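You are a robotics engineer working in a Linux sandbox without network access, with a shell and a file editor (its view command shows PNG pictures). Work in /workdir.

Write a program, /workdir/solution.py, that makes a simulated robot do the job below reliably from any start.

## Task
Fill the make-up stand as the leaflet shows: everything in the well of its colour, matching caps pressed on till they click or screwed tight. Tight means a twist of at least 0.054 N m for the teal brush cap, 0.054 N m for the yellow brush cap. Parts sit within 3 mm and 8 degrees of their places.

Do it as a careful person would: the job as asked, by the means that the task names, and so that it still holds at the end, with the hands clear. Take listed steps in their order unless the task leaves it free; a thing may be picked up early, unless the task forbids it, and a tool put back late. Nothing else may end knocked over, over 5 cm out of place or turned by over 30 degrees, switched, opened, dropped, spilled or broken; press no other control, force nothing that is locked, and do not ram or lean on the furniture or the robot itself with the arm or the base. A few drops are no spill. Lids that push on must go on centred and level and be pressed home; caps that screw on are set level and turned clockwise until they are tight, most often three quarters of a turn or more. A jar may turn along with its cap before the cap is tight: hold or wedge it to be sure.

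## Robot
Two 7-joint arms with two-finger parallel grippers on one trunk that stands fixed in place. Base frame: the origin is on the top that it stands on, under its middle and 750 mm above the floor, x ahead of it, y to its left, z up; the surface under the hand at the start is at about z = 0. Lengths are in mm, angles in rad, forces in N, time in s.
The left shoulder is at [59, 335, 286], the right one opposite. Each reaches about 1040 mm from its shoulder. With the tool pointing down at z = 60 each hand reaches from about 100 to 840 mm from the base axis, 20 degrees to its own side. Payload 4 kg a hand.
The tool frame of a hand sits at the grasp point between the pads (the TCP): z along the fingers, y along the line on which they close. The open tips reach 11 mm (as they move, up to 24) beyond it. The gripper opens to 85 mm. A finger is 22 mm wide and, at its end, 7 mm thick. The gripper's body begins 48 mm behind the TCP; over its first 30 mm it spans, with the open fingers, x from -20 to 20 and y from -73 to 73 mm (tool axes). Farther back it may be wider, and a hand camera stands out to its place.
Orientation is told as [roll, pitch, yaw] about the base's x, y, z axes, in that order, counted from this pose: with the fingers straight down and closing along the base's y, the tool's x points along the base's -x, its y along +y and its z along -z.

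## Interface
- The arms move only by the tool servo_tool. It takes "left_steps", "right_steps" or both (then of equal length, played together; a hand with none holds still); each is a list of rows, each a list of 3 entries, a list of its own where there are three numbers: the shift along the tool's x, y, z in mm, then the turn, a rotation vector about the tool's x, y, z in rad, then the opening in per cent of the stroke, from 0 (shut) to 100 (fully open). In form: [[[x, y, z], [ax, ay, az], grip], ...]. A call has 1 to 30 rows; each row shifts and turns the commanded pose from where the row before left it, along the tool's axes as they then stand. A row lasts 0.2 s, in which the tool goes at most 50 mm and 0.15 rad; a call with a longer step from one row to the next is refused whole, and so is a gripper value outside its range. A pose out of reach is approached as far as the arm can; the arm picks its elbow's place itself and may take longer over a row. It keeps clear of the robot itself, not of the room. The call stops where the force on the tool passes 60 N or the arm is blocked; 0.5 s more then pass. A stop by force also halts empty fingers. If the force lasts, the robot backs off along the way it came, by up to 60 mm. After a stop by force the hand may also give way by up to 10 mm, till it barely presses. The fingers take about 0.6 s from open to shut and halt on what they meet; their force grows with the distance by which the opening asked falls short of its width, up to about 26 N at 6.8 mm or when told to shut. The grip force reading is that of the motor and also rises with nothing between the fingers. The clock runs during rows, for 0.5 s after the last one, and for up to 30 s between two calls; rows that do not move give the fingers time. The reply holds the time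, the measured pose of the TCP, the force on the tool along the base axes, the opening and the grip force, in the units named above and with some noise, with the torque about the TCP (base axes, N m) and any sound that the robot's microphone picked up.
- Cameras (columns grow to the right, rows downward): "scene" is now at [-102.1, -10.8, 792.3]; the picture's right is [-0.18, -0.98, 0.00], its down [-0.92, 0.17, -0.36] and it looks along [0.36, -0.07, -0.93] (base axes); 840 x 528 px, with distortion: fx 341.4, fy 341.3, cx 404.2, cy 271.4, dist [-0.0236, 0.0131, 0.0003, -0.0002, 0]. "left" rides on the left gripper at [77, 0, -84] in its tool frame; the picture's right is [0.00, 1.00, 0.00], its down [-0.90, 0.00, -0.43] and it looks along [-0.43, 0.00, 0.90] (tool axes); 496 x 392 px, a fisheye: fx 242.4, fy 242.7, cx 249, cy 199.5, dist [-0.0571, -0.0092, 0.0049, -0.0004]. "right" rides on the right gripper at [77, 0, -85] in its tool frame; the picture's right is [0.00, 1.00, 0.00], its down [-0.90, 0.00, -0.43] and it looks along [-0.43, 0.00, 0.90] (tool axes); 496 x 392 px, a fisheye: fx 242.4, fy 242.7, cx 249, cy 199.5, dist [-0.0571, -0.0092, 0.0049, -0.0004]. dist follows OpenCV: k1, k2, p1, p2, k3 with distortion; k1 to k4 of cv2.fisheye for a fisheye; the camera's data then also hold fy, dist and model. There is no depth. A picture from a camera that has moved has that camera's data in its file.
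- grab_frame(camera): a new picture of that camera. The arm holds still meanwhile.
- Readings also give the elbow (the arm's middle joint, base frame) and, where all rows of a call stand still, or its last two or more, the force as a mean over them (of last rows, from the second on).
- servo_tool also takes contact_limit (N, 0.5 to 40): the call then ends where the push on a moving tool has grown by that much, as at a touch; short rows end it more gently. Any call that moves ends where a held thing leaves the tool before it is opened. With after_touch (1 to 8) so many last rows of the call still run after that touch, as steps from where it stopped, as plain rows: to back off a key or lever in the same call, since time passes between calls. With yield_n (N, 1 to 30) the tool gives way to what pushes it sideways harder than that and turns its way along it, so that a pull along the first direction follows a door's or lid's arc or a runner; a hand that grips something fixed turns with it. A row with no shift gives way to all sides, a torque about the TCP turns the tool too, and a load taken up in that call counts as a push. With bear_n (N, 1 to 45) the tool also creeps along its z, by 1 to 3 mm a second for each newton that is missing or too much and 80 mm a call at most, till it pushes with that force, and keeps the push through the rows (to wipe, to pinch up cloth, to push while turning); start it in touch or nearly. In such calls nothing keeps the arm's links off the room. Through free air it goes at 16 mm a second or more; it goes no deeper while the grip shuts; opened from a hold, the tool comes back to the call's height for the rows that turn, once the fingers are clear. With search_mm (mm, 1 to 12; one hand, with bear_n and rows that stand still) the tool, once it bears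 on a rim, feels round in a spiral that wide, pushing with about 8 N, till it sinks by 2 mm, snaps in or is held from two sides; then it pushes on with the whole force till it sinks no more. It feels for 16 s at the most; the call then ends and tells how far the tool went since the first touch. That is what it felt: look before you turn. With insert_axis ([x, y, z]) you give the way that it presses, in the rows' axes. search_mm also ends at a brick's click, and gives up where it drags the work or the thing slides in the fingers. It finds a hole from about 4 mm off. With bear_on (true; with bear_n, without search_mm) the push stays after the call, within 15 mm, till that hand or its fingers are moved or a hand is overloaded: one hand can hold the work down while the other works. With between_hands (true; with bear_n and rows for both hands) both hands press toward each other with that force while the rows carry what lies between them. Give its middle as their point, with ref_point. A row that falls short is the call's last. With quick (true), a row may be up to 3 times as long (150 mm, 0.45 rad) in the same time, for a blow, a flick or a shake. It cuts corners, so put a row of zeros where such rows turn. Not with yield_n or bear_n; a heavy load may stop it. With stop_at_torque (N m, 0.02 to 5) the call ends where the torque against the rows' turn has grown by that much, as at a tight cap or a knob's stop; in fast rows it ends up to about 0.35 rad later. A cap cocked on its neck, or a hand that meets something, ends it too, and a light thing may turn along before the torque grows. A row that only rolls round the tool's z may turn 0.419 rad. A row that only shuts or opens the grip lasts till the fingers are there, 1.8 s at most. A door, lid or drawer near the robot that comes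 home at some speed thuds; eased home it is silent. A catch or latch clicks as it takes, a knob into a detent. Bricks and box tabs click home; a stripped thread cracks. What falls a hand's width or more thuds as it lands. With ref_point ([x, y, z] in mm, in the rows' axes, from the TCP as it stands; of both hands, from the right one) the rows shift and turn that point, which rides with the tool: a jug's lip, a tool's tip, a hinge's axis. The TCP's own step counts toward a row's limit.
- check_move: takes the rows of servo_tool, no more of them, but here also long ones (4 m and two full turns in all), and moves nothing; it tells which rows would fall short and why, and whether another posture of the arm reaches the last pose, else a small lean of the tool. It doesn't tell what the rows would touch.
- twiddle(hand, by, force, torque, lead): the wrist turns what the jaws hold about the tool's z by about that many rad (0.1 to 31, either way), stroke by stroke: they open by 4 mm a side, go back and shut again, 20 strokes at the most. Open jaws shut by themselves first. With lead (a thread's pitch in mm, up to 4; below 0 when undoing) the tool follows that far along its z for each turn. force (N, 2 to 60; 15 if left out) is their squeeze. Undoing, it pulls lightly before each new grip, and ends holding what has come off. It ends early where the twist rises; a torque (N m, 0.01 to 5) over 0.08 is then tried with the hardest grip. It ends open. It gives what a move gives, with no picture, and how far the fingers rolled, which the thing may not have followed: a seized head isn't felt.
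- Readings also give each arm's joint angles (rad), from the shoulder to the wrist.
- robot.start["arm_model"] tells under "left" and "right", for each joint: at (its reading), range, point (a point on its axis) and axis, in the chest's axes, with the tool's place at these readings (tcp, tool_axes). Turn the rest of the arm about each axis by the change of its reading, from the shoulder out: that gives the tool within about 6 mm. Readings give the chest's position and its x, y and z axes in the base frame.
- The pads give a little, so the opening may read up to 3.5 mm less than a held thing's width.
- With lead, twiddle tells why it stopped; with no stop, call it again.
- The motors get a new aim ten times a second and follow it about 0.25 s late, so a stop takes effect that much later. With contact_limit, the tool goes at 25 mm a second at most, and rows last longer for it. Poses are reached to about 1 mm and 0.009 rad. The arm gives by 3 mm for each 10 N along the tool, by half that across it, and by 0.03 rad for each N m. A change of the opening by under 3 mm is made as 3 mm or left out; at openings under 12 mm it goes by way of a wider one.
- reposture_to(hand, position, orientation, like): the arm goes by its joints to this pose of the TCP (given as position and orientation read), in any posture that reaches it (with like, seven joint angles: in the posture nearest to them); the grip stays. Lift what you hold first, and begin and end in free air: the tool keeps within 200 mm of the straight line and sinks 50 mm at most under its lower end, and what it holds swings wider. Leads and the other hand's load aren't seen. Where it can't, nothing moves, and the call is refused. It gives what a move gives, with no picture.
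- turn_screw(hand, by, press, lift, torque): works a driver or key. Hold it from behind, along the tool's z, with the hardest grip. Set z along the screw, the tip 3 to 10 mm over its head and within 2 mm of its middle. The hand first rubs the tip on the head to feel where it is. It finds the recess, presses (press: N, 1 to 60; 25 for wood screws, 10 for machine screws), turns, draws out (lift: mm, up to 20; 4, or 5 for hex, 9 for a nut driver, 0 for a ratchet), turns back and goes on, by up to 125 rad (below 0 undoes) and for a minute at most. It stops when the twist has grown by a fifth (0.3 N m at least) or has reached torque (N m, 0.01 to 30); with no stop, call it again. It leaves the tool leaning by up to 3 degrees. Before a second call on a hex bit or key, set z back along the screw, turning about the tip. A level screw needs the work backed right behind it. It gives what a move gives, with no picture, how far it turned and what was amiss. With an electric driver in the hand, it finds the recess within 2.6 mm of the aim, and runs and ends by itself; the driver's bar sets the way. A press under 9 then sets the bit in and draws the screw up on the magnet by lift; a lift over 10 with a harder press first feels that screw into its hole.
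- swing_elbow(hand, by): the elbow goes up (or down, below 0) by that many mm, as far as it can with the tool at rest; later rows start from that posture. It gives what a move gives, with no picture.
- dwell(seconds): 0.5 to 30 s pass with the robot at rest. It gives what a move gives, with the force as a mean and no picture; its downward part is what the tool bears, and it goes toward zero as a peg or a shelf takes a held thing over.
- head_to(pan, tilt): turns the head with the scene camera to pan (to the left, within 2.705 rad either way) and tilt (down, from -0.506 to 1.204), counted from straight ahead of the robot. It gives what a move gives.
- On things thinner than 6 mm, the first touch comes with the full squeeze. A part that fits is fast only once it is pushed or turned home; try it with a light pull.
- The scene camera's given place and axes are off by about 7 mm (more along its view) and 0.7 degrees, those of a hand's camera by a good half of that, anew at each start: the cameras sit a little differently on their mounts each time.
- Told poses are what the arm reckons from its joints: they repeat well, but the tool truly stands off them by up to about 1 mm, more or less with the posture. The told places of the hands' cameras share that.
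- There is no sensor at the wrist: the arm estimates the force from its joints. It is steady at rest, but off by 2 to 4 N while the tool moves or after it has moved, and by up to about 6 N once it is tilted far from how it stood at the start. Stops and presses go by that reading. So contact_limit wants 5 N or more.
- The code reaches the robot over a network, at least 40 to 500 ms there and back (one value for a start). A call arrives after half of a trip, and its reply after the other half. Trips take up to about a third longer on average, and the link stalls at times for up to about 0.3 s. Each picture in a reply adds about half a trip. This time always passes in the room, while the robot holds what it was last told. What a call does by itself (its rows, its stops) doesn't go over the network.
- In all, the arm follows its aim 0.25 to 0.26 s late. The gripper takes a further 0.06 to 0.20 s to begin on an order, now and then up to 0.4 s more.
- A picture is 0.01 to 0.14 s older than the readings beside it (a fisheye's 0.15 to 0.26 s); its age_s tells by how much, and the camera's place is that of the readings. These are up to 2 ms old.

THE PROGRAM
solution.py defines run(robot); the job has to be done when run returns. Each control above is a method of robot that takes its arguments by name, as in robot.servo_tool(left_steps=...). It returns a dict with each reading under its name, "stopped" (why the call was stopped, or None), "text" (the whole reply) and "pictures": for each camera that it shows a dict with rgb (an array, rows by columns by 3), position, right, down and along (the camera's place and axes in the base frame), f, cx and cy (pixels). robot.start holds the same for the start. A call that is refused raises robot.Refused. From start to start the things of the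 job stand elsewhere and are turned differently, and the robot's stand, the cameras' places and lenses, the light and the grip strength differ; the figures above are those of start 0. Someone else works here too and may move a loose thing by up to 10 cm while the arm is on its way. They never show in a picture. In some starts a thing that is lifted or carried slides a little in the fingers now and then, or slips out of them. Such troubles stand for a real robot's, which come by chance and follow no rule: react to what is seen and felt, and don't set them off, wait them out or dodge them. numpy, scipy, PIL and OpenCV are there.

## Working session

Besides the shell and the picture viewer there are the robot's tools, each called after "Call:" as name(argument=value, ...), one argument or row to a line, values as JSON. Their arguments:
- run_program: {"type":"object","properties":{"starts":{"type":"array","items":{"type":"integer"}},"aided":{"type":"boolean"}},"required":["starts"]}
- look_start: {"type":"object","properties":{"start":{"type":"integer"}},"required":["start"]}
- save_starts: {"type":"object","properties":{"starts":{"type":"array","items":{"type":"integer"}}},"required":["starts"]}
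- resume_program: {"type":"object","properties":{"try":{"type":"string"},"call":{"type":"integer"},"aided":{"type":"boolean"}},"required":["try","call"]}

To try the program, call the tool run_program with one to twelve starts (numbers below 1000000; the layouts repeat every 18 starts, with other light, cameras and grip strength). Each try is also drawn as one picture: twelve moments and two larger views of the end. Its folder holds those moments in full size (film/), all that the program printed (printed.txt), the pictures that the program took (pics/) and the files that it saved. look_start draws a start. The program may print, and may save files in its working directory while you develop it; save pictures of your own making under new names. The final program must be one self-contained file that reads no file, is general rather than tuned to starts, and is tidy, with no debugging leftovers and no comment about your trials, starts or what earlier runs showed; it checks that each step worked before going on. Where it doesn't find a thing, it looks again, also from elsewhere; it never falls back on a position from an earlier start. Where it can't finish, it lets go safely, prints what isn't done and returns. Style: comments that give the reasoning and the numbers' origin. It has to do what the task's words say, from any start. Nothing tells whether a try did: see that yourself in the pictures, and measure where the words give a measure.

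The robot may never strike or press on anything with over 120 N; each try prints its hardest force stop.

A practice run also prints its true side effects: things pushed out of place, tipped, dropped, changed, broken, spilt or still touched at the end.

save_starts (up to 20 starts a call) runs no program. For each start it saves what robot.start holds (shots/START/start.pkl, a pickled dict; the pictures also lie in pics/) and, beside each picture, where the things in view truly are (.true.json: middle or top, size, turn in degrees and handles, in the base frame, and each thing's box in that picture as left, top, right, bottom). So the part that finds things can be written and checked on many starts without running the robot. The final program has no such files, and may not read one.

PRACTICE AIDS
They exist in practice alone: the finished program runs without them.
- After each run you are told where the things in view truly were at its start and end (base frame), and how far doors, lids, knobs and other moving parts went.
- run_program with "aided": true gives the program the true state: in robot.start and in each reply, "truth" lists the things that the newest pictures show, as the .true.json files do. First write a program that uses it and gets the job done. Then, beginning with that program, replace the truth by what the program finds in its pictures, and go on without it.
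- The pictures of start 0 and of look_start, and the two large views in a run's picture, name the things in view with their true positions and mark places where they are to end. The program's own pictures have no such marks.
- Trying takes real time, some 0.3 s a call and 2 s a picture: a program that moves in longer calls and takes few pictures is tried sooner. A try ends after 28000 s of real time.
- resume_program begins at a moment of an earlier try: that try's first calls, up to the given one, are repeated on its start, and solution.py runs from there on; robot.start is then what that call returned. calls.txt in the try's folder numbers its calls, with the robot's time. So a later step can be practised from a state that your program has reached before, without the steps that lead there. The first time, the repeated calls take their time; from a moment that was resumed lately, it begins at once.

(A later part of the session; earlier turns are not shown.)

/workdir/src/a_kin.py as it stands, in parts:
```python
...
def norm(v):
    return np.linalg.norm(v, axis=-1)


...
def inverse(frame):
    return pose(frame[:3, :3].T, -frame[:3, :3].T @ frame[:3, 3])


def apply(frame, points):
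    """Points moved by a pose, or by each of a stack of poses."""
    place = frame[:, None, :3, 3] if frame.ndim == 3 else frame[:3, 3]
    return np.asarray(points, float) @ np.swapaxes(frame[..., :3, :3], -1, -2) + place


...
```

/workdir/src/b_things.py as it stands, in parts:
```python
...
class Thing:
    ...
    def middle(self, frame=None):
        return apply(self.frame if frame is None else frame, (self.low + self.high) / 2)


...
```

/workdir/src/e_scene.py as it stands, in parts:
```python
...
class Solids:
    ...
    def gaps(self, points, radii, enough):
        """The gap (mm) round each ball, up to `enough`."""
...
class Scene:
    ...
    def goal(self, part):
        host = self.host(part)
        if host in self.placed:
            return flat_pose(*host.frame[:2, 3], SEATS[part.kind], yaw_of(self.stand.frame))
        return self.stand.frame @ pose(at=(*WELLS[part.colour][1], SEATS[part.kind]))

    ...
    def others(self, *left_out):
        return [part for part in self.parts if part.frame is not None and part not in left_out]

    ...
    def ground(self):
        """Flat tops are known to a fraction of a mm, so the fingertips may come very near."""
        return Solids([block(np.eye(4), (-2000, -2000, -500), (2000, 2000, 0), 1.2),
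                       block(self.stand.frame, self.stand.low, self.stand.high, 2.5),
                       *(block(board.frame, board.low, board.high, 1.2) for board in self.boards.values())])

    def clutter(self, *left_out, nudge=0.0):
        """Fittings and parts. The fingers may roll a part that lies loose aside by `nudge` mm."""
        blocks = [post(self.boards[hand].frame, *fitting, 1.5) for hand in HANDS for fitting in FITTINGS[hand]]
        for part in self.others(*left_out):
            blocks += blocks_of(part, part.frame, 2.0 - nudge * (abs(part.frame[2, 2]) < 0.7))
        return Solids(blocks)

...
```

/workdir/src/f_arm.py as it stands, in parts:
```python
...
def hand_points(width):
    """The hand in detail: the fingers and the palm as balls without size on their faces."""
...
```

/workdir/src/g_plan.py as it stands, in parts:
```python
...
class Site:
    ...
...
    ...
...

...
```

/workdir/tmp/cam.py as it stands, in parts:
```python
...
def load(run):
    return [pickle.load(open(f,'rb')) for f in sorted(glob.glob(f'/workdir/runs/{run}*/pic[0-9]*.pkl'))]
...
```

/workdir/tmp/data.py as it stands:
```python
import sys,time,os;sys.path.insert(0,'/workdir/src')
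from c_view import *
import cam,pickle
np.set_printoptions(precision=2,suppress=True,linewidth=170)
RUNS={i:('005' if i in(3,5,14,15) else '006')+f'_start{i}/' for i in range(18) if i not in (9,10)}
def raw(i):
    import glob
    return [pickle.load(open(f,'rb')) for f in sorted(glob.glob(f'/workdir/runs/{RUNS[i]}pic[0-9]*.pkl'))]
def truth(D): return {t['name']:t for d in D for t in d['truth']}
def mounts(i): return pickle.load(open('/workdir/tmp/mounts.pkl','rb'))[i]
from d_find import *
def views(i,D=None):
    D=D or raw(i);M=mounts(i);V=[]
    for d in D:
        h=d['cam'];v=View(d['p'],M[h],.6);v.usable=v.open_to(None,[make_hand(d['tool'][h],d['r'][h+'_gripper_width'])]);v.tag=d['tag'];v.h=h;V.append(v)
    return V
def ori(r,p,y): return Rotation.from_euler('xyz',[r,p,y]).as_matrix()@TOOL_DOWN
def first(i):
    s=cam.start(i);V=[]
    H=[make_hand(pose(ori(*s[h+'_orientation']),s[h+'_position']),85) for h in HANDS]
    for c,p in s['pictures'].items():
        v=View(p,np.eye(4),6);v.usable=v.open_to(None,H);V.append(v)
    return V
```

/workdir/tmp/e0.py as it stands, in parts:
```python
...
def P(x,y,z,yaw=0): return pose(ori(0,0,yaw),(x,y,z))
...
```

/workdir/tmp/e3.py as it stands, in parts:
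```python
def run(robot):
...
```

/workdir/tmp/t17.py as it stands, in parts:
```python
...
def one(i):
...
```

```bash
        """Go through free air in straight lines. The last row is split up so that the arm stops without a swing."""
        poses = [self.aim]
        for goal in goals:
            step = inverse(poses[-1]) @ goal
            rolls_only = norm(step[:3, 3]) < 1e-6 and step[2, 2] > 1 - 1e-12
            shares = steps_between(poses[-1], goal, 48 * speed, 0.41 if rolls_only else 0.145 * speed)
            poses += [between(poses[-1], goal, share) for share in shares]
        poses.insert(-1, between(poses[-2], poses[-1], 0.75))
        self.play(poses[1:], still)
        if still:       # the servo's own aim is only known through the readings, which stick by up to 0.5 mm
            self.aim = between(self.aim, self.tool, 0.4)

    def feel(self, goal, limit, step=5.0):
        """Go straight toward a pose till the push grows by `limit` N. Gives the text and whether it did."""
        text = self.play([between(self.aim, goal, share) for share in steps_between(self.aim, goal, step, 0.05)],
                         contact_limit=limit)
        return text, "changed by as much" in text

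    def grip(self, opening):
        self.opening = opening
        return self.play([], still=2)

    # ---- planning ---------------------------------------------------------------------------

    def links(self, joints):
        """The balls round the upper arm, the elbow and the forearm for a batch of postures, and the tool's poses."""
        tool, points, _ = self.chain.forward(joints)
        elbow, wrist = points[:, 3], tool[:, :3, 3] - self.chain.hand * tool[:, :3, 2]
        centres = np.concatenate([np.linspace(self.chain.shoulder + 0 * elbow, elbow, 9, axis=1)[:, 1:],
                                  np.linspace(elbow, wrist, 7, axis=1)[:, 1:-1]], 1)
        return centres, np.array([56, 54, 52, 52, 52, 54, 60, 80, 60, 52, 50, 50, 54]), tool

    def body(self, joints):
        """The balls round the whole arm with its load."""
        centres, radii, tool = self.links(joints)
        hand = np.vstack([hand_balls(round(self.width)), hand_balls(round(self.opening))[:8], self.load])
        return np.concatenate([centres, apply(tool, hand[:, :3])], 1), np.append(radii, hand[:, 3])

    def strain(self, joints):
        """How awkward each posture is: near a stop, near a lock or near the furniture. Infinite if it won't do."""
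        centres, radii, tool = self.links(joints)
        room = self.scene.room_gaps(centres[:, 3:], radii[3:], 40).min(1)       # the first balls are at its own base
        own = (norm(apply(tool, HAND_BODY[:, :3])[:, :, None] - centres[:, None, :7])
               - HAND_BODY[:, 3:] - radii[:7]).min((1, 2))
        slack, agility = self.chain.slack(joints), self.chain.agility(joints)
        cost = ramp(-slack, -0.5, 0) + ramp(-room, -40, 0) + ramp(-agility, -0.12, 0) + ramp(-centres[:, 7, 2], -650, 0)
        fine = (slack > 0.06) & (agility > 0.035) & (room > 0) & (own > 10) & (centres[:, 7, 2] > 330)
        return np.where(fine, cost, np.inf)

    def trace(self, joints, path):
        """Follow a path from postures at its start. Of those that can: the worst strain, and all postures passed."""
        trail, cost = np.zeros((len(joints), 0, 7)), np.zeros(len(joints))
        poses = path[:1] + [between(a, b, share) for a, b in zip(path, path[1:])
                            for share in steps_between(a, b, 60, 0.25)]
        for goal in poses:
            if not len(joints):
                break
            joints = self.chain.follow(joints, goal, 2)
            cost = np.maximum(cost, self.strain(joints))
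            keep = np.isfinite(cost)
            joints, cost, trail = joints[keep], cost[keep], np.concatenate([trail, joints[:, None]], 1)[keep]
        return cost, trail

    def stances(self, path):
        if not all(len(self.chain.postures(goal)) for goal in path[1:]):
            return np.zeros(0), np.zeros((0, 1, 7))
        return self.trace(self.chain.postures(path[0]), path)

    def passes(self, trail, avoid):
        """Whether the arm can travel through these postures over the clutter, and past the balls to avoid."""
        points, radii = self.body(trail)
        lowest = (points[..., 2] - radii).min(1)
        gaps = self.scene.room_gaps(points[:, 3:], radii[3:], 10).min(1)
        return (lowest.min() > min(CLUTTER_TOP, lowest[0] - 2) and gaps.min() > min(0, gaps[0] - 1)
                and (avoid is None or ball_gaps(points, radii, avoid).min() > 10))

    def swing(self, a, b, avoid):
        """The postures passed when the joints turn evenly from a to b; None if that way isn't free."""
        trail = np.linspace(a, b, int(abs(b - a) @ (12, 12, 10, 10, 6, 6, 2)) + 3)
        return trail if self.passes(trail[::4], avoid) and self.passes(trail, avoid) else None

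    def route(self, path, avoid=None, end_off=None):
        """A way to the start of a path after which the arm can follow it; or None.

        Gives the swings that lead there (none if a straight line does) and all postures passed.
        The way keeps off the balls `avoid`, and its end off the balls `end_off`.
        """
        def ranked(costs, trails):
            if end_off is not None and len(costs):
                costs = np.where(ball_gaps(*self.body(trails[:, -1]), end_off) > 45, costs, np.inf)
            return [(costs[k], trails[k]) for k in np.argsort(costs) if np.isfinite(costs[k])]

        costs, trails = self.stances(path)
        if not len(costs):
            return None
        ends = ranked(costs + 0.25 * abs(trails[:, 0] - self.joints).max(1), trails)
        for cost, trail in ranked(*self.trace(self.joints[None], [self.aim] + path)):
            way = trail[:len(steps_between(self.aim, path[0], 60, 0.25)) + 1]
            if (not ends or cost < ends[0][0] + 0.6) and self.passes(way, avoid):
                return [], trail
        for _, trail in ends[:6]:
            direct = self.swing(self.joints, trail[0], avoid)
            if direct is not None:
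                return [direct], np.vstack([direct, trail])
        # No direct way: try by way of postures scattered ever wider round the middle of it.
        chance = np.random.default_rng(0)
        for spread, (_, trail) in product(np.linspace(0.15, 1.0, 80), ends[:4]):
            via = (self.joints + trail[0]) / 2 + spread * chance.normal(size=7) * (1, 0.6, 1, 0.6, 1, 1, 1)
            if np.isfinite(self.strain(via[None])[0]):
                first = self.swing(self.joints, via, avoid)
                second = None if first is None else self.swing(via, trail[0], avoid)
                if second is not None:
                    return [first, second], np.vstack([first, second, trail])
        return None

    # ---- travel -----------------------------------------------------------------------------

    def reposture(self, trail, goal=None):
        """Swing through postures, in pieces that bulge less than reposture_to allows (200 mm; 50 mm down)."""
        tools = self.chain.forward(trail)[0]
        places = tools[:, :3, 3]
        bulge = norm(places - np.linspace(places[0], places[-1], len(places))).max()
        if len(trail) > 4 and (bulge > 170 or places[:, 2].min() < places[[0, -1], 2].min() - 35):
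            self.reposture(trail[:len(trail) // 2 + 1])
            self.reposture(trail[len(trail) // 2:], goal)
            return
        goal = tools[-1] if goal is None else goal
        try:
            reply = self.robot.reposture_to(
                hand=self.hand, position=goal[:3, 3].tolist(), like=trail[-1].tolist(),
                orientation=Rotation.from_matrix(goal[:3, :3] @ TOOL_DOWN).as_euler("xyz").tolist())
        except self.robot.Refused as refusal:
            raise Hitch(f"the {self.hand} arm can't change its posture: {refusal}") from refusal
        self.readings.update(reply)
        self.aim = between(goal, self.tool, 1.0 if reply["stopped"] else 0.4)
        if reply["stopped"]:
            raise Hitch(f"the {self.hand} arm stopped: {reply['stopped']}")

    def follow_route(self, swings, goal):
        for trail in swings:
            self.reposture(trail, goal if trail is swings[-1] else None)
        self.move(goal)

    def travel(self, path):
        """Go to the first pose of a path, in a posture from which the arm can follow the rest."""
        found = self.route(path)
        if found is None:
            raise Hitch(f"the {self.hand} arm has no free way to {np.rint(path[0][:3, 3])}")
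        swings, trail = found
        self.other.make_way(self.body(trail))
        self.follow_route(swings, path[0])

    def make_way(self, swept):
        """Get out of the balls that the other arm will sweep, to a place over this arm's own side of the table."""
        if ball_gaps(*self.body(self.joints), swept)[0] > 30:
            return
        side = np.sign(self.chain.shoulder[1])
        facing = yaw_of(self.tool @ pose(TOOL_DOWN))
        for y, x, yaw in product((330, 260, 190, 120, 420), (380, 280, 480, 180), (0, 1.5, -1.5)):
            rest = flat_pose(x, side * y, 300, facing + yaw) @ pose(TOOL_DOWN)
            balls = hand_balls(round(self.width))
            if (ball_gaps(apply(rest, balls[:, :3])[None], balls[:, 3], swept)[0] > 45
                    and self.scene.room_gaps(apply(rest, balls[:, :3]), balls[:, 3], 20).min() > 10):
                found = self.route([rest], self.other.body(self.other.joints), swept)
                if found:
                    self.follow_route(found[0], rest)
                    return
        raise Hitch(f"the {self.hand} arm can't make way")
E
cat > src/g_plan.py <<'E'
from f_arm import *
# ---------------------------------------------------------------------------------------------
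# Choosing grips. Costs are in arbitrary points; about 4 stand for a whole extra move of the part.
# ---------------------------------------------------------------------------------------------

# The tool's pose in the part's frame, and its slant (the same for grips that differ only by a shift).
Grip = namedtuple("Grip", "cost tool slant")
# A grip on a part at rest. The paths lead from the gripping pose up, with open fingers and with the part.
Hold = namedtuple("Hold", "arm grip opening empty loaded")
# Take a part by this hold to a pose on the table, or (spot = None) to its place in the stand.
Transfer = namedtuple("Transfer", "hold spot")
BACK_OFF = 40.0         # the open fingers come and go along their own length for so many mm


def cheapest(options, *tests, haste=0.3):
    """The (cost, item) that is about the cheapest after all tests, or None.

    A test gives an extra cost and a new item, or None. The slow tests are run only on what looks best so far.
    """
    heap = [(cost, number, 0, item) for number, (cost, item) in enumerate(options)]
    heapify(heap)
    while heap:
        cost, number, passed, item = heappop(heap)
        if passed == len(tests):
            return cost + haste * passed, item
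        result = tests[passed](item)
        if result:
            heappush(heap, (cost + result[0] - haste, number, passed + 1, result[1]))
    return None


@lru_cache(None)
def grips_of(kind):
    """All grips across a part's axis, from its top (lean 0) round to aslant from its foot."""
    part = Part("blue", kind)
    first, last = GRIP_ZONES[kind]
    solid = Solids(blocks_of(part, np.eye(4), 0))
    hand = hand_points(2 * part.radius + 1)
    heights = np.arange(first + 0.25, last, 0.5)
    lowest = 3 + max(STAND_TOP - SEATS[kind], 0)        # pads at this height just clear the stand's top
    grips = []
    for lean in (0, 12, 24, 35, 45, 55, 70, 90, 110, 125, 140):
        sin, cos = np.sin(np.radians(lean)), np.cos(np.radians(lean))
        # How far the pads' leading corner gets past the axis: fully, down to what it lies on, or down to a board beside it.
        for past in {round(p, 1) for p in (11 * abs(cos) + 8 * sin, part.radius - 1.6, 5.4, 3.4) if lean > 30 or p > 10}:
            for bottom in np.arange(lowest % 5, last, 5 if last < 50 else 10):
                tip = np.array([11 * abs(cos) - past, 0, bottom + 11 * sin])
                axes = axes_from((-sin, 0, -cos), EY)
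                across, _, along = ((heights[:, None] * EZ - tip) @ axes).T
                held = heights[(abs(across) < 11) & (along < 0) & (along > -37.5)]
                length = len(held) / 2
                tool = pose(axes, tip - finger_tip(2 * part.radius) * axes[:, 2])
                if length >= 7 and solid.gaps(apply(tool, hand[:, :3]), hand[:, 3], 1).min() > 0:
                    cost = (0.2 * max(14 - length, 0) + 0.02 * max(24 - length, 0) + 0.5 * max(7.8 - past, 0)
                            + 0.02 * abs(held.mean() - 0.42 * part.high[2]))
                    grips += [Grip(cost, tool @ pose(turn(flip * np.pi * EZ)), (lean, flip)) for flip in (0, 1)]
    return grips


def balls_of(part, frame):
    """Balls along a part's axis, about as thick as it is."""
    balls = []
    for paint, points in part.pieces:
        radius = points[:, 0].max()
        low, high = points[:, 2].min(), points[:, 2].max()
        inset = min(0.7 * radius, (high - low) / 2)
        if paint != "hole":
            balls += [(*apply(frame, z * EZ), radius) for z in np.linspace(low + inset, high - inset, 3)]
    return np.array(balls)


class Site:
    """A part at rest in one pose, and the ways in which a hand can hold it there."""

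    def __init__(self, scene, part, frame, shunned, without=(), nudge=0.0):
        self.scene, self.part, self.frame, self.shunned = scene, part, frame, shunned
        self.ground = scene.ground()
        under = [p for p in (scene.host(part),) if p in scene.placed and norm((p.frame - frame)[:2, 3]) < 5]
        self.clutter = scene.clutter(part, *under, *without, nudge=nudge)
        self.strains = {}
        if part.square:
            rolls = np.arange(4) * np.pi / 2
        elif abs(frame[2, 2]) > 0.9:
            rolls = np.radians(np.arange(0, 360, 15))
        else:                   # round the roll at which the fingers close level
            rolls = np.arctan2(frame[2, 1], frame[2, 0]) + np.radians([0, 8, -8, 15, -15, 25, -25, 40, -40])
        self.frames = frame @ np.array([pose(turn(roll * EZ)) for roll in rolls])
        self.way_out = self.find_way_out()

    def find_way_out(self):
        """Shifts that bring the part out from under the trolley or the like, before it can be lifted."""
        balls = balls_of(self.part, self.frame)
        for length, angle in product((0, 25, 50), np.radians(np.arange(0, 360, 30))):
            shift = length * heading(angle) + 20 * EZ
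            rising = balls[:, :3] + shift + np.arange(0, 130, 15)[:, None, None] * EZ
            sliding = balls[:, :3] + np.linspace(14 * EZ, shift, 5)[:, None]
            if self.scene.room.gaps(rising, balls[:, 3], 1).min() > 0:
                if not length:
                    return []
                if self.clutter.gaps(sliding, balls[:, 3], 1).min() > 0:
                    return [14 * EZ, shift]
        return [14 * EZ, 20 * EZ + 40 * unit((self.scene.stand.frame - self.frame)[:3, 3] * (1, 1, 0))]

    def hold(self, arm, grip):
        """The best (cost, Hold) with this grip, at any roll about the part's axis; or None."""
        width = 2 * self.part.radius
        tools = self.frames @ grip.tool
        tilts = np.arccos(np.clip(-tools[:, 2, 2], -1, 1))
        spans = norm(apply(tools, [-arm.chain.hand * EZ])[:, 0] - arm.chain.shoulder)
        tips = [(x, y, finger_tip(width)) for x in (-11, 11) for y in (-width / 2 - 10, width / 2 + 10)]
        options = []
        for roll in np.flatnonzero((tilts < np.radians(62)) & (spans > 240)):
            if self.strains.get((arm, grip.slant, roll), 0) < np.inf:
                turning = np.arccos(np.clip((np.sum(tools[roll, :3, :3] * arm.aim[:3, :3]) - 1) / 2, -1, 1))
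                failures = sum(norm(tools[roll, :3, 3] - tool[:3, 3]) < 25 and apart(tools[roll], tool)[1] < 0.3
                               for tool in self.shunned)
                options.append((tilts[roll] ** 2 + 0.1 * turning + 2.5 * failures, roll))

        def clear_of_room(roll):
            tool = tools[roll]
            if self.ground.gaps(apply(tool, tips), 0, 1).min() < 0:
                return None
            back = shifted(tool, -BACK_OFF * tool[:3, 2])
            balls = hand_balls(width + 12)
            empty = [tool, back, hover_over(back, balls)]
            loaded = [tool] + [shifted(tool, shift) for shift in self.way_out]
            loaded.append(hover_over(loaded[-1], np.vstack([balls, balls_of(self.part, inverse(grip.tool))])))
            gap = self.scene.room_gaps(apply(np.array(empty + loaded[1:]), balls[:, :3]), balls[:, 3], 20).min()
            return (0.5 - gap / 40, (roll, empty, loaded)) if gap > 0 else None

        def clear_of_clutter(item):
            roll, empty, loaded = item
            shut = self.gap(width, [loaded[0]]) and self.gap(width, along_path(loaded, (15, 35, 60, 90)))
            for spare, price in ((6, 0), (2.5, 0.5)):       # mm beside the part for each open finger
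                opening = width + 2 * spare
                gap = shut and self.gap(opening, along_path(empty, (0, 12, 25, 40, 60, 85)))
                if gap:
                    return price + 1.5 * (1 - min(gap, shut) / 8) ** 2, (roll, Hold(arm, grip, opening, empty, loaded))
            return None

        def within_reach(item):
            roll, hold = item
            if (arm, grip.slant, roll) not in self.strains:
                costs, _ = arm.stances(hold.empty[::-1] + hold.loaded[1:])
                self.strains[arm, grip.slant, roll] = costs.min(initial=np.inf)
            strain = self.strains[arm, grip.slant, roll]
            return (strain, hold) if strain < np.inf else None

        return cheapest(options, clear_of_room, clear_of_clutter, within_reach)

    def gap(self, width, tools):
        """The hand's least gap to the clutter at these poses, up to 8 mm; 0 if it touches anything."""
        hand = hand_points(width)
        points = apply(np.array(tools), hand[:, :3])
        low = points[..., 2] - hand[:, 3] < CLUTTER_TOP
        if not low.any():
            return 8.0
        points, radii = points[low], np.broadcast_to(hand[:, 3], low.shape)[low]
        if self.ground.gaps(points, radii, 1).min() < 0 or (self.scene.over_cloth(points) - radii).min() < -2:
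            return 0.0
        return max(self.clutter.gaps(points, radii, 8).min(), 0.0)


def along_path(path, distances):
    """The poses at these distances along a path without turns."""
    places = np.array([tool[:3, 3] for tool in path])
    way = np.append(0, np.cumsum(norm(np.diff(places, axis=0))))
    return [pose(path[0][:3, :3], [np.interp(d, way, column) for column in places.T]) for d in distances]


class Planner:
    def __init__(self, scene, arms):
        self.scene, self.arms = scene, arms
        self.shunned = []       # tool poses at which something went wrong

    def site(self, part, frame, **options):
        return Site(self.scene, part, frame, self.shunned, **options)

    def link(self, start, end):
        """The best (cost, Hold at the start) that suits both sites; or None."""
        slopes = [np.degrees(np.arccos(np.clip(site.frame[2, 2], -1, 1))) for site in (start, end)]
        options = []
        for arm, grip in product(self.arms, grips_of(start.part.kind)):
            across = max(-np.sign(arm.chain.shoulder[1]) * site.frame[1, 3] for site in (start, end))
            least_tilts = np.radians(np.subtract(slopes, grip.slant[0]))
            if abs(least_tilts).max() < np.radians(62) and across < 300:
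                far_side = np.sign(arm.chain.shoulder[1]) * start.frame[1, 3] < -40
                options.append((grip.cost + 3 * far_side + (least_tilts ** 2).sum(), (arm, grip, least_tilts ** 2)))

        def at_start(item):
            found = start.hold(*item[:2])
            return found and (found[0] - item[2][0], (*item, found[1]))

        def at_end(item):
            found = end.hold(*item[:2])
            return found and (found[0] - item[2][1], item[3])

        return cheapest(options, at_start, at_end, haste=0.8)

    def spots(self, part):
        """(cost, Site) for free places at which to put a part down, so that it can be taken from its top end."""
        scene = self.scene
        clutter = scene.clutter(part)
        grid = np.stack(np.meshgrid(np.arange(150, 461, 15), np.arange(-390, 391, 15), 0.0), -1).reshape(-1, 3)
        grid[:, 2] = scene.floor_at(grid)
        grid = grid[grid[:, 2] < STAND_TOP]
        poses = [(0.0, part.lying(0, 0, 0, yaw)) for yaw in np.radians(np.arange(0, 360, 30))]
        if part.kind in ("nail polish", "lipstick", "lipstick cap"):
            poses.append((0.0 if part.square else 1.5, np.eye(4)))      # slim things might topple
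        found = []
        for price, frame in poses:
            # The part, and room for the fingers beside it, must be on one level.
            area = [(0, y, z) for y in (-24, 0, 24) for z in np.linspace(part.low[2] - 8, part.high[2] + 8, 5)]
            area = apply(frame, area) if frame[2, 2] < 0.5 else [26 * heading(a) for a in range(6)] + [0 * EZ]
            points = grid[:, None] + np.multiply(area, (1, 1, 0)) + 8 * EZ
            gap = np.minimum(clutter.gaps(points, 0, 30), scene.room.gaps(points + 40 * EZ, 30, 30)).min(1)
            free = (gap > 2) & (scene.floor_at(points) == grid[:, 2:]).all(1) & (scene.over_cloth(points) > 7).all(1)
            wrists = grid + 330 * unit(frame[:3, 2] + EZ)
            spans = np.array([norm(wrists - arm.chain.shoulder) for arm in self.arms])
            free &= ((spans > 290) & (spans < 620)).any(0) & (scene.room_gaps(wrists, 75, 1) > 0)
            cost = price + 1.5 * (1 - gap / 30) + norm(grid - part.middle()) / 250
            for _ in range(4):
                if free.any():
                    best = np.flatnonzero(free)[np.argmin(cost[free])]
                    found.append((cost[best], shifted(frame, grid[best])))
                    free &= norm(grid - grid[best]) > 70
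        return found

    def detour(self, part, inward, sure=True):
        """The best (cost, Transfer) to a spot that `inward` can reach; if sure, one from which the stand can be."""
        goal = self.site(part, self.scene.goal(part))

        def there(frame):
            site = self.site(part, frame)
            found = inward(site)
            return found and (found[0], (site, found[1]))

        def onward(item):
            found = self.link(item[0], goal) if sure else (0.0,)
            return found and (found[0], Transfer(item[1], item[0].frame))

        return cheapest(self.spots(part), there, onward, haste=3.5)

    def transfer(self, part, nudge=0.0):
        """The next move that brings a part nearer to its place, as (cost, Transfer); or None."""
        start = self.site(part, part.frame, nudge=nudge)
        direct = self.link(start, self.site(part, self.scene.goal(part)))
        # The slope of a leaning part isn't seen well enough to fit it anywhere, so it is laid flat first.
        leaning = 0.12 < abs(part.frame[2, 2]) < 0.99
        plans = [(direct[0] + 20 * leaning, Transfer(direct[1], None))] if direct else []
        if not plans or plans[0][0] > 8:
            found = self.detour(part, lambda site: self.link(start, site))
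            if not found and not plans and abs(part.frame[2, 2]) < 0.99:
                found = self.detour(part, lambda site: self.link(start, site), sure=False)
            plans += [found] if found else []
        return min(plans, key=lambda plan: plan[0], default=None)
E
python3 - <<'E'
p='/workdir/src/a_kin.py';s=open(p).read()
s=s.replace("from itertools import permutations, product","from heapq import heapify, heappop, heappush\nfrom itertools import product").replace("from scipy.spatial.transform","from scipy.spatial.distance import cdist\nfrom scipy.spatial.transform")
open(p,'w').write(s)
p='/workdir/src/b_things.py';s=open(p).read()
s=s.replace('''DOT_RADIUS = 8.25
''','''DOT_RADIUS = 8.25
STEPS = ("nail polish", "brush cap", "lipstick", "lipstick cap", "blusher brush")       # the leaflet's order
HOSTS = {"brush cap": "nail polish", "lipstick cap": "lipstick"}
# The height of a part's frame in the stand, found by touch. A brush cap's is before it is screwed down.
SEATS = {"nail polish": 14.0, "brush cap": 58.0, "lipstick": 14.0, "lipstick cap": 50.0, "blusher brush": 6.0}
# From where to where the pads may press: on the thickest firm piece, never on the stick or the hair.
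GRIP_ZONES = {"nail polish": (3, 36), "brush cap": (2, 36), "lipstick": (22, 36), "lipstick cap": (6, 44),
              "blusher brush": (20, 80)}
''')
s=s.replace("block(4, (11, pad,","block(6, (11, pad,").replace("block(8, (7,","block(10, (7,").replace("block(12, (19.5","block(14, (19.5").replace("block(12, (11, pad + 19","block(14, (11, pad + 19").replace("block(12, (16","block(14, (16")
open(p,'w').write(s)
E
cat > tmp/t17.py <<'E'
from data import *
from g_plan import *
import multiprocessing as mp
cv2.setNumThreads(1)
def setup(i):
    s=cam.start(i);F=pickle.load(open(f'found{i}.pkl','rb'));sc=Scene();sc.stand.frame=F['stand']
    for h in HANDS: sc.boards[h]=Thing(h,[box_piece('wood',BOARD_HALF,BOARD_TOP)],flat_pose(*F['boards'][h][:2,3],0,yaw_of(F['boards'][h])))
    fn=f'room{i}.pkl'
    if not os.path.exists(fn):
        V=first(i);pickle.dump((find_leaflet(V),find_trolley(V,sc.boards['left'])),open(fn,'wb'))
    sc.furnish(*pickle.load(open(fn,'rb')))
    for p in sc.parts: p.frame=F['parts'].get(p.name)
    rd=dict(s);arms=[Arm(None,rd,sc,h) for h in HANDS];arms[0].other,arms[1].other=arms[1],arms[0]
    return sc,arms,Planner(sc,arms)
def ab(p): return p.colour[:2]+'-'+''.join(w[0] for w in p.kind.split())
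def one(i):
    sc,arms,pl=setup(i);out=f'{i}:';T0=time.time()
    for kind in STEPS:
        todo=sorted([p for p in sc.parts if p.kind==kind and p.frame is not None],key=lambda p:ORDER*(p.frame[2,2]>.99))
        n=0
        while todo and n<12:
            n+=1
            for nudge,p in product((0,8),todo):
                t0=time.time();r=pl.transfer(p,nudge)
                if r: break
                out+=f' [{ab(p)} none {time.time()-t0:.0f}s]'
            else: out+=' FAIL';break
            c,t=r;dt=time.time()-t0
            if c>2.5 or dt>1 or nudge: out+=f" {ab(p)}{'*' if nudge else ''}:{t.hold.arm.hand[0]}{t.hold.grip.slant[0]}/{c:.1f}"+(f"/{dt:.0f}s" if dt>1 else '')
            if t.spot is None:
                p.frame=sc.goal(p);sc.placed[p]=inverse(sc.stand.frame)@p.frame;todo.remove(p)
            else: p.frame=t.spot;out+=f'>({t.spot[0,3]:.0f},{t.spot[1,3]:.0f},{"up" if t.spot[2,2]>.9 else round(np.degrees(np.arctan2(t.spot[1,2],t.spot[0,2])))})'
    return out+f' -- {time.time()-T0:.0f}s'
ORDER=1
if __name__=='__main__':
    print({k:len(grips_of(k)) for k in STEPS},len(hand_points(20)))
    L=[int(a) for a in sys.argv[1:]] or list(RUNS)
    with mp.Pool(2) as P:
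        for r in P.imap(one,L): print(r,flush=True)
E
cd tmp && export OMP_NUM_THREADS=1 && python3 t11.py | grep -v '^--'; timeout 400 python3 t17.py 0 1 8 10 2>&1 | tail -20
```

```text
0 orange lipstick [156.0, 186.0, 9.0] e=[-0.88 -0.12  0.16] tilt 90/90 dyaw 1.0 away 0.9 273 0.35
11 orange lipstick NONE
15 teal nail polish [234.0, 336.0, 14.0] e=[-1.26  1.05 -1.6 ] tilt 79/90 dyaw 70.5 away 1.0 1186 0.89
    result = (True, func(*args, **kwds))
                    ~~~~^^^^^^^^^^^^^^^
  File "/workdir/tmp/t17.py", line 17, in one
    sc,arms,pl=setup(i);out=f'{i}:';T0=time.time()
               ~~~~~^^^
  File "/workdir/tmp/t17.py", line 6, in setup
    s=cam.start(i);F=pickle.load(open(f'found{i}.pkl','rb'));sc=Scene();sc.stand.frame=F['stand']
                                 ~~~~^^^^^^^^^^^^^^^^^^^^^^
FileNotFoundError: [Errno 2] No such file or directory: 'found10.pkl'
"""

The above exception was the direct cause of the following exception:

Traceback (most recent call last):
  File "/workdir/tmp/t17.py", line 39, in <module>
    for r in P.imap(one,L): print(r,flush=True)
             ~~~~~~^^^^^^^
FileNotFoundError: [Errno 2] No such file or directory: 'found10.pkl'
```

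```bash
cd /workdir/tmp && export OMP_NUM_THREADS=1 && timeout 560 python3 t17.py 2>&1 | tail -20
```

```text
{'nail polish': 388, 'brush cap': 374, 'lipstick': 254, 'lipstick cap': 474, 'blusher brush': 222} 723
0: ye-np:r90/7.9/5s>(131,120,0) ye-np:l45/3.1 te-bc:r110/5.7/1s>(306,-104,-60) te-bc:r45/2.9 ye-bc:r55/5.8 or-l:r55/6.4 pi-lc:l45/5.7 pu-lc:r55/5.0 bl-bb:l35/5.3/1s -- 11s
1: te-bc:r125/7.7/19s>(375,-147,-90) te-bc:r45/2.6 ye-bc:r55/3.9 pi-lc:r90/3.4>(450,-412,90) pi-lc:r45/2.6 re-lc:r125/6.7/13s>(461,-409,120) re-lc:r35/2.7 or-lc:r12/1.0/1s bl-bb:l45/3.3 -- 38s
2: te-np:r0/3.8 te-bc:r110/7.3/3s>(429,-406,120) te-bc:r55/3.1 ye-bc:r110/6.7/4s>(285,-408,90) ye-bc:r45/2.8 [pi-l none 34s] re-l:l70/7.3/4s>(140,120,-30) [pi-l none 39s] re-l:l55/4.3 [pi-l none 42s] [pi-l none 44s] [pi-l none 39s] [pi-l none 36s] FAIL re-lc:r90/6.1/1s>(446,-394,120) re-lc:r55/3.4 bl-bb:l35/3.5 -- 248s
3: te-np:r90/7.4/4s>(134,85,-30) te-np:l45/3.0 ye-np:l12/1.3/1s>(450,240,up) te-bc:r55/5.1 ye-bc:r110/5.0>(375,-162,-90) ye-bc:r55/3.1 pi-lc:r90/4.7>(450,-412,90) pi-lc:r55/3.3 re-lc:r90/6.0/7s>(375,-187,90) re-lc:r45/3.3 pu-lc:r45/5.6/4s>(161,-184,-30) pu-lc:r35/2.5 bl-bb:l35/3.6 -- 22s
```

```bash
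cd /workdir/tmp && export OMP_NUM_THREADS=1 && cat > t18.py <<'E'
from t17 import *
import g_plan,collections
i=int(sys.argv[1]);sc,arms,pl=setup(i);p=[p for p in sc.parts if p.name==sys.argv[2]][0]
for q in sc.parts:
    if STEPS.index(q.kind)<STEPS.index(p.kind): q.frame=sc.goal(q);sc.placed[q]=inverse(sc.stand.frame)@q.frame
print(p.frame);print([(ab(q),q.middle().round()) for q in sc.others(p) if norm(q.middle()-p.middle())<120]);print(pickle.load(open(f'room{i}.pkl','rb'))[1][:3,3])
s=pl.site(p,p.frame);print('way',s.way_out)
orig=g_plan.cheapest;C=collections.Counter()
def ch(options,*tests,**k):
    def wrap(t):
        def f(item):
            r=t(item);C[cur,t.__name__,bool(r)]+=1;return r
        return f
    return orig(options,*map(wrap,tests),**k)
g_plan.cheapest=ch
for a in arms:
  for g in grips_of(p.kind):
    cur=(a.hand[0],)+g.slant;s.hold(a,g)
for k in sorted({k[0] for k in C}): print(k,[(C[k,n,True],C[k,n,False]) for n in('clear_of_room','clear_of_clutter','within_reach')])
E
python3 t18.py 2 'pink lipstick'
```

```text
[[ -0.    -1.     0.   403.  ]
 [ -0.     0.     1.   341.17]
 [ -1.     0.    -0.     9.53]
 [  0.     0.     0.     1.  ]]
[]
[306. 426.   0.]
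way [array([ 0.,  0., 14.]), array([ -0., -25.,  20.])]
('l', 35, 0) [(0, 91), (0, 0), (0, 0)]
('l', 35, 1) [(0, 91), (0, 0), (0, 0)]
('l', 45, 0) [(0, 108), (0, 0), (0, 0)]
('l', 45, 1) [(0, 108), (0, 0), (0, 0)]
('l', 55, 0) [(0, 117), (0, 0), (0, 0)]
('l', 55, 1) [(0, 117), (0, 0), (0, 0)]
('l', 70, 0) [(0, 120), (0, 0), (0, 0)]
('l', 70, 1) [(0, 120), (0, 0), (0, 0)]
('l', 90, 0) [(0, 140), (0, 0), (0, 0)]
('l', 90, 1) [(0, 140), (0, 0), (0, 0)]
('l', 110, 0) [(0, 105), (0, 0), (0, 0)]
('l', 110, 1) [(9, 96), (0, 9), (0, 0)]
('l', 125, 0) [(0, 105), (0, 0), (0, 0)]
('l', 125, 1) [(15, 90), (0, 15), (0, 0)]
('l', 140, 0) [(12, 78), (0, 12), (0, 0)]
('l', 140, 1) [(12, 78), (0, 12), (0, 0)]
('r', 35, 0) [(0, 91), (0, 0), (0, 0)]
('r', 35, 1) [(0, 91), (0, 0), (0, 0)]
('r', 45, 0) [(0, 108), (0, 0), (0, 0)]
('r', 45, 1) [(0, 108), (0, 0), (0, 0)]
('r', 55, 0) [(0, 117), (0, 0), (0, 0)]
('r', 55, 1) [(0, 117), (0, 0), (0, 0)]
('r', 70, 0) [(0, 135), (0, 0), (0, 0)]
('r', 70, 1) [(0, 135), (0, 0), (0, 0)]
('r', 90, 0) [(0, 180), (0, 0), (0, 0)]
('r', 90, 1) [(0, 180), (0, 0), (0, 0)]
('r', 110, 0) [(0, 135), (0, 0), (0, 0)]
('r', 110, 1) [(9, 126), (0, 9), (0, 0)]
('r', 125, 0) [(0, 117), (0, 0), (0, 0)]
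('r', 125, 1) [(15, 102), (0, 15), (0, 0)]
('r', 140, 0) [(12, 78), (0, 12), (0, 0)]
('r', 140, 1) [(12, 78), (0, 12), (0, 0)]
```

```bash
cd /workdir/tmp && export OMP_NUM_THREADS=1 && cat >> t18.py <<'E'
if len(sys.argv)>3:
  for g in grips_of(p.kind):
    if g.slant==eval(sys.argv[3]):
        T=s.frames[0]@g.tool;H=hand_points(2*p.radius+5);P=apply(T,H[:,:3]);gg=s.ground.gaps(P,H[:,3],9);cg=s.clutter.gaps(P,H[:,3],9)
        print(round(g.cost,2),T[:3,3],gg.min(),P[gg.argmin()],cg.min(),P[cg.argmin()])
E
python3 t18.py 2 'pink lipstick' '(125,1)' | tail -22
```

```text
('r', 70, 1) [(0, 135), (0, 0), (0, 0)]
('r', 90, 0) [(0, 180), (0, 0), (0, 0)]
('r', 90, 1) [(0, 180), (0, 0), (0, 0)]
('r', 110, 0) [(0, 135), (0, 0), (0, 0)]
('r', 110, 1) [(9, 126), (0, 9), (0, 0)]
('r', 125, 0) [(0, 117), (0, 0), (0, 0)]
('r', 125, 1) [(15, 102), (0, 15), (0, 0)]
('r', 140, 0) [(12, 78), (0, 12), (0, 0)]
('r', 140, 1) [(12, 78), (0, 12), (0, 0)]
4.03 [403.08 360.22  32.39] 5.089367866516113 [391.1  365.09   6.29] -22.91536045074463 [378.52 230.11 124.38]
3.83 [403.1  365.22  32.38] 5.085949897766113 [391.12 370.09   6.29] -18.253856658935547 [378.54 235.11 124.37]
1.14 [403.04 350.21  22.89] -4.403765678405762 [391.06 355.09  -3.2 ] -32.33236312866211 [378.47 220.11 114.88]
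0.22 [403.06 355.21  22.89] -4.407183647155762 [391.08 360.09  -3.21] -27.949657440185547 [378.5  225.11 114.88]
0.22 [403.08 360.21  22.89] -4.410616874694824 [391.1  365.09  -3.21] -23.285419464111328 [378.52 230.11 114.88]
0.22 [403.1  365.21  22.88] -4.414034843444824 [391.12 370.09  -3.21] -18.493656158447266 [378.54 235.11 114.87]
0.87 [403.12 370.21  22.88] -4.417468070983887 [391.14 375.09  -3.22] -13.634639739990234 [378.56 240.11 114.87]
2.46 [403.08 360.21  30.39] 3.0893828868865967 [391.1  365.09   4.29] -23.27082633972168 [378.52 230.11 122.38]
2.07 [403.1  365.21  30.38] 3.085949659347534 [391.12 370.09   4.29] -18.486191749572754 [378.54 235.11 122.37]
1.49 [403.06 355.21  27.89] 0.5928161144256592 [391.08 360.09   1.79] -27.952844619750977 [378.5  225.11 119.88]
0.34 [403.08 360.21  27.89] 0.5893828868865967 [391.1  365.09   1.79] -23.288944244384766 [378.52 230.11 119.88]
0.54 [403.1  365.21  27.88] 0.5859649181365967 [391.12 370.09   1.79] -18.497352600097656 [378.54 235.11 119.87]
1.67 [403.12 370.21  27.88] 0.5825316905975342 [391.14 375.09   1.78] -13.638484954833984 [378.56 240.11 119.87]
```

```bash
cd /workdir && python3 - <<'E'
p='src/b_things.py';s=open(p).read()
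s=s.replace('"lipstick": (22, 36)','"lipstick": (3, 36)').replace("on the thickest firm piece","on the thick, firm pieces")
open(p,'w').write(s)
p='src/g_plan.py';s=open(p).read()
s=s.replace("(0, 12, 24, 35, 45, 55, 70, 90, 110, 125, 140)","(0, 12, 24, 35, 45, 55, 70, 90, 102, 114, 126, 140)")
s=s.replace('''        self.strains = {}
''','''        self.strains, self.hold = {}, lru_cache(None)(self.find_hold)
''').replace("    def hold(self, arm, grip):","    def find_hold(self, arm, grip):")
s=s.replace("3 * far_side","6 * far_side")
open(p,'w').write(s)
E
cd tmp && export OMP_NUM_THREADS=1 && cat > t19.py <<'E'
from t17 import *
import cProfile,pstats
cProfile.run('print(one(int(sys.argv[1])))','/tmp/prof');pstats.Stats('/tmp/prof').sort_stats('cumtime').print_stats(22)
E
timeout 300 python3 t19.py 1 | cut -c1-250 | sed 's#/workdir/src/##' | grep -v '^$' | head -32
```

```text
Traceback (most recent call last):
  File "/workdir/tmp/t19.py", line 3, in <module>
    cProfile.run('print(one(int(sys.argv[1])))','/tmp/prof');pstats.Stats('/tmp/prof').sort_stats('cumtime').print_stats(22)
    ~~~~~~~~~~~~^^^^^^^^^^^^^^^^^^^^^^^^^^^^^^^^^^^^^^^^^^^^
  File "<string>", line 1, in <module>
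  File "/workdir/tmp/t17.py", line 24, in one
    t0=time.time();r=pl.transfer(p,nudge)
                     ~~~~~~~~~~~^^^^^^^^^
  File "/workdir/src/g_plan.py", line 247, in transfer
    direct = self.link(start, self.site(part, self.scene.goal(part)))
  File "/workdir/src/g_plan.py", line 198, in link
    return cheapest(options, at_start, at_end, haste=0.8)
  File "/workdir/src/g_plan.py", line 26, in cheapest
    result = tests[passed](item)
  File "/workdir/src/g_plan.py", line 191, in at_start
    found = start.hold(*item[:2])
TypeError: unhashable type: 'numpy.ndarray'
```

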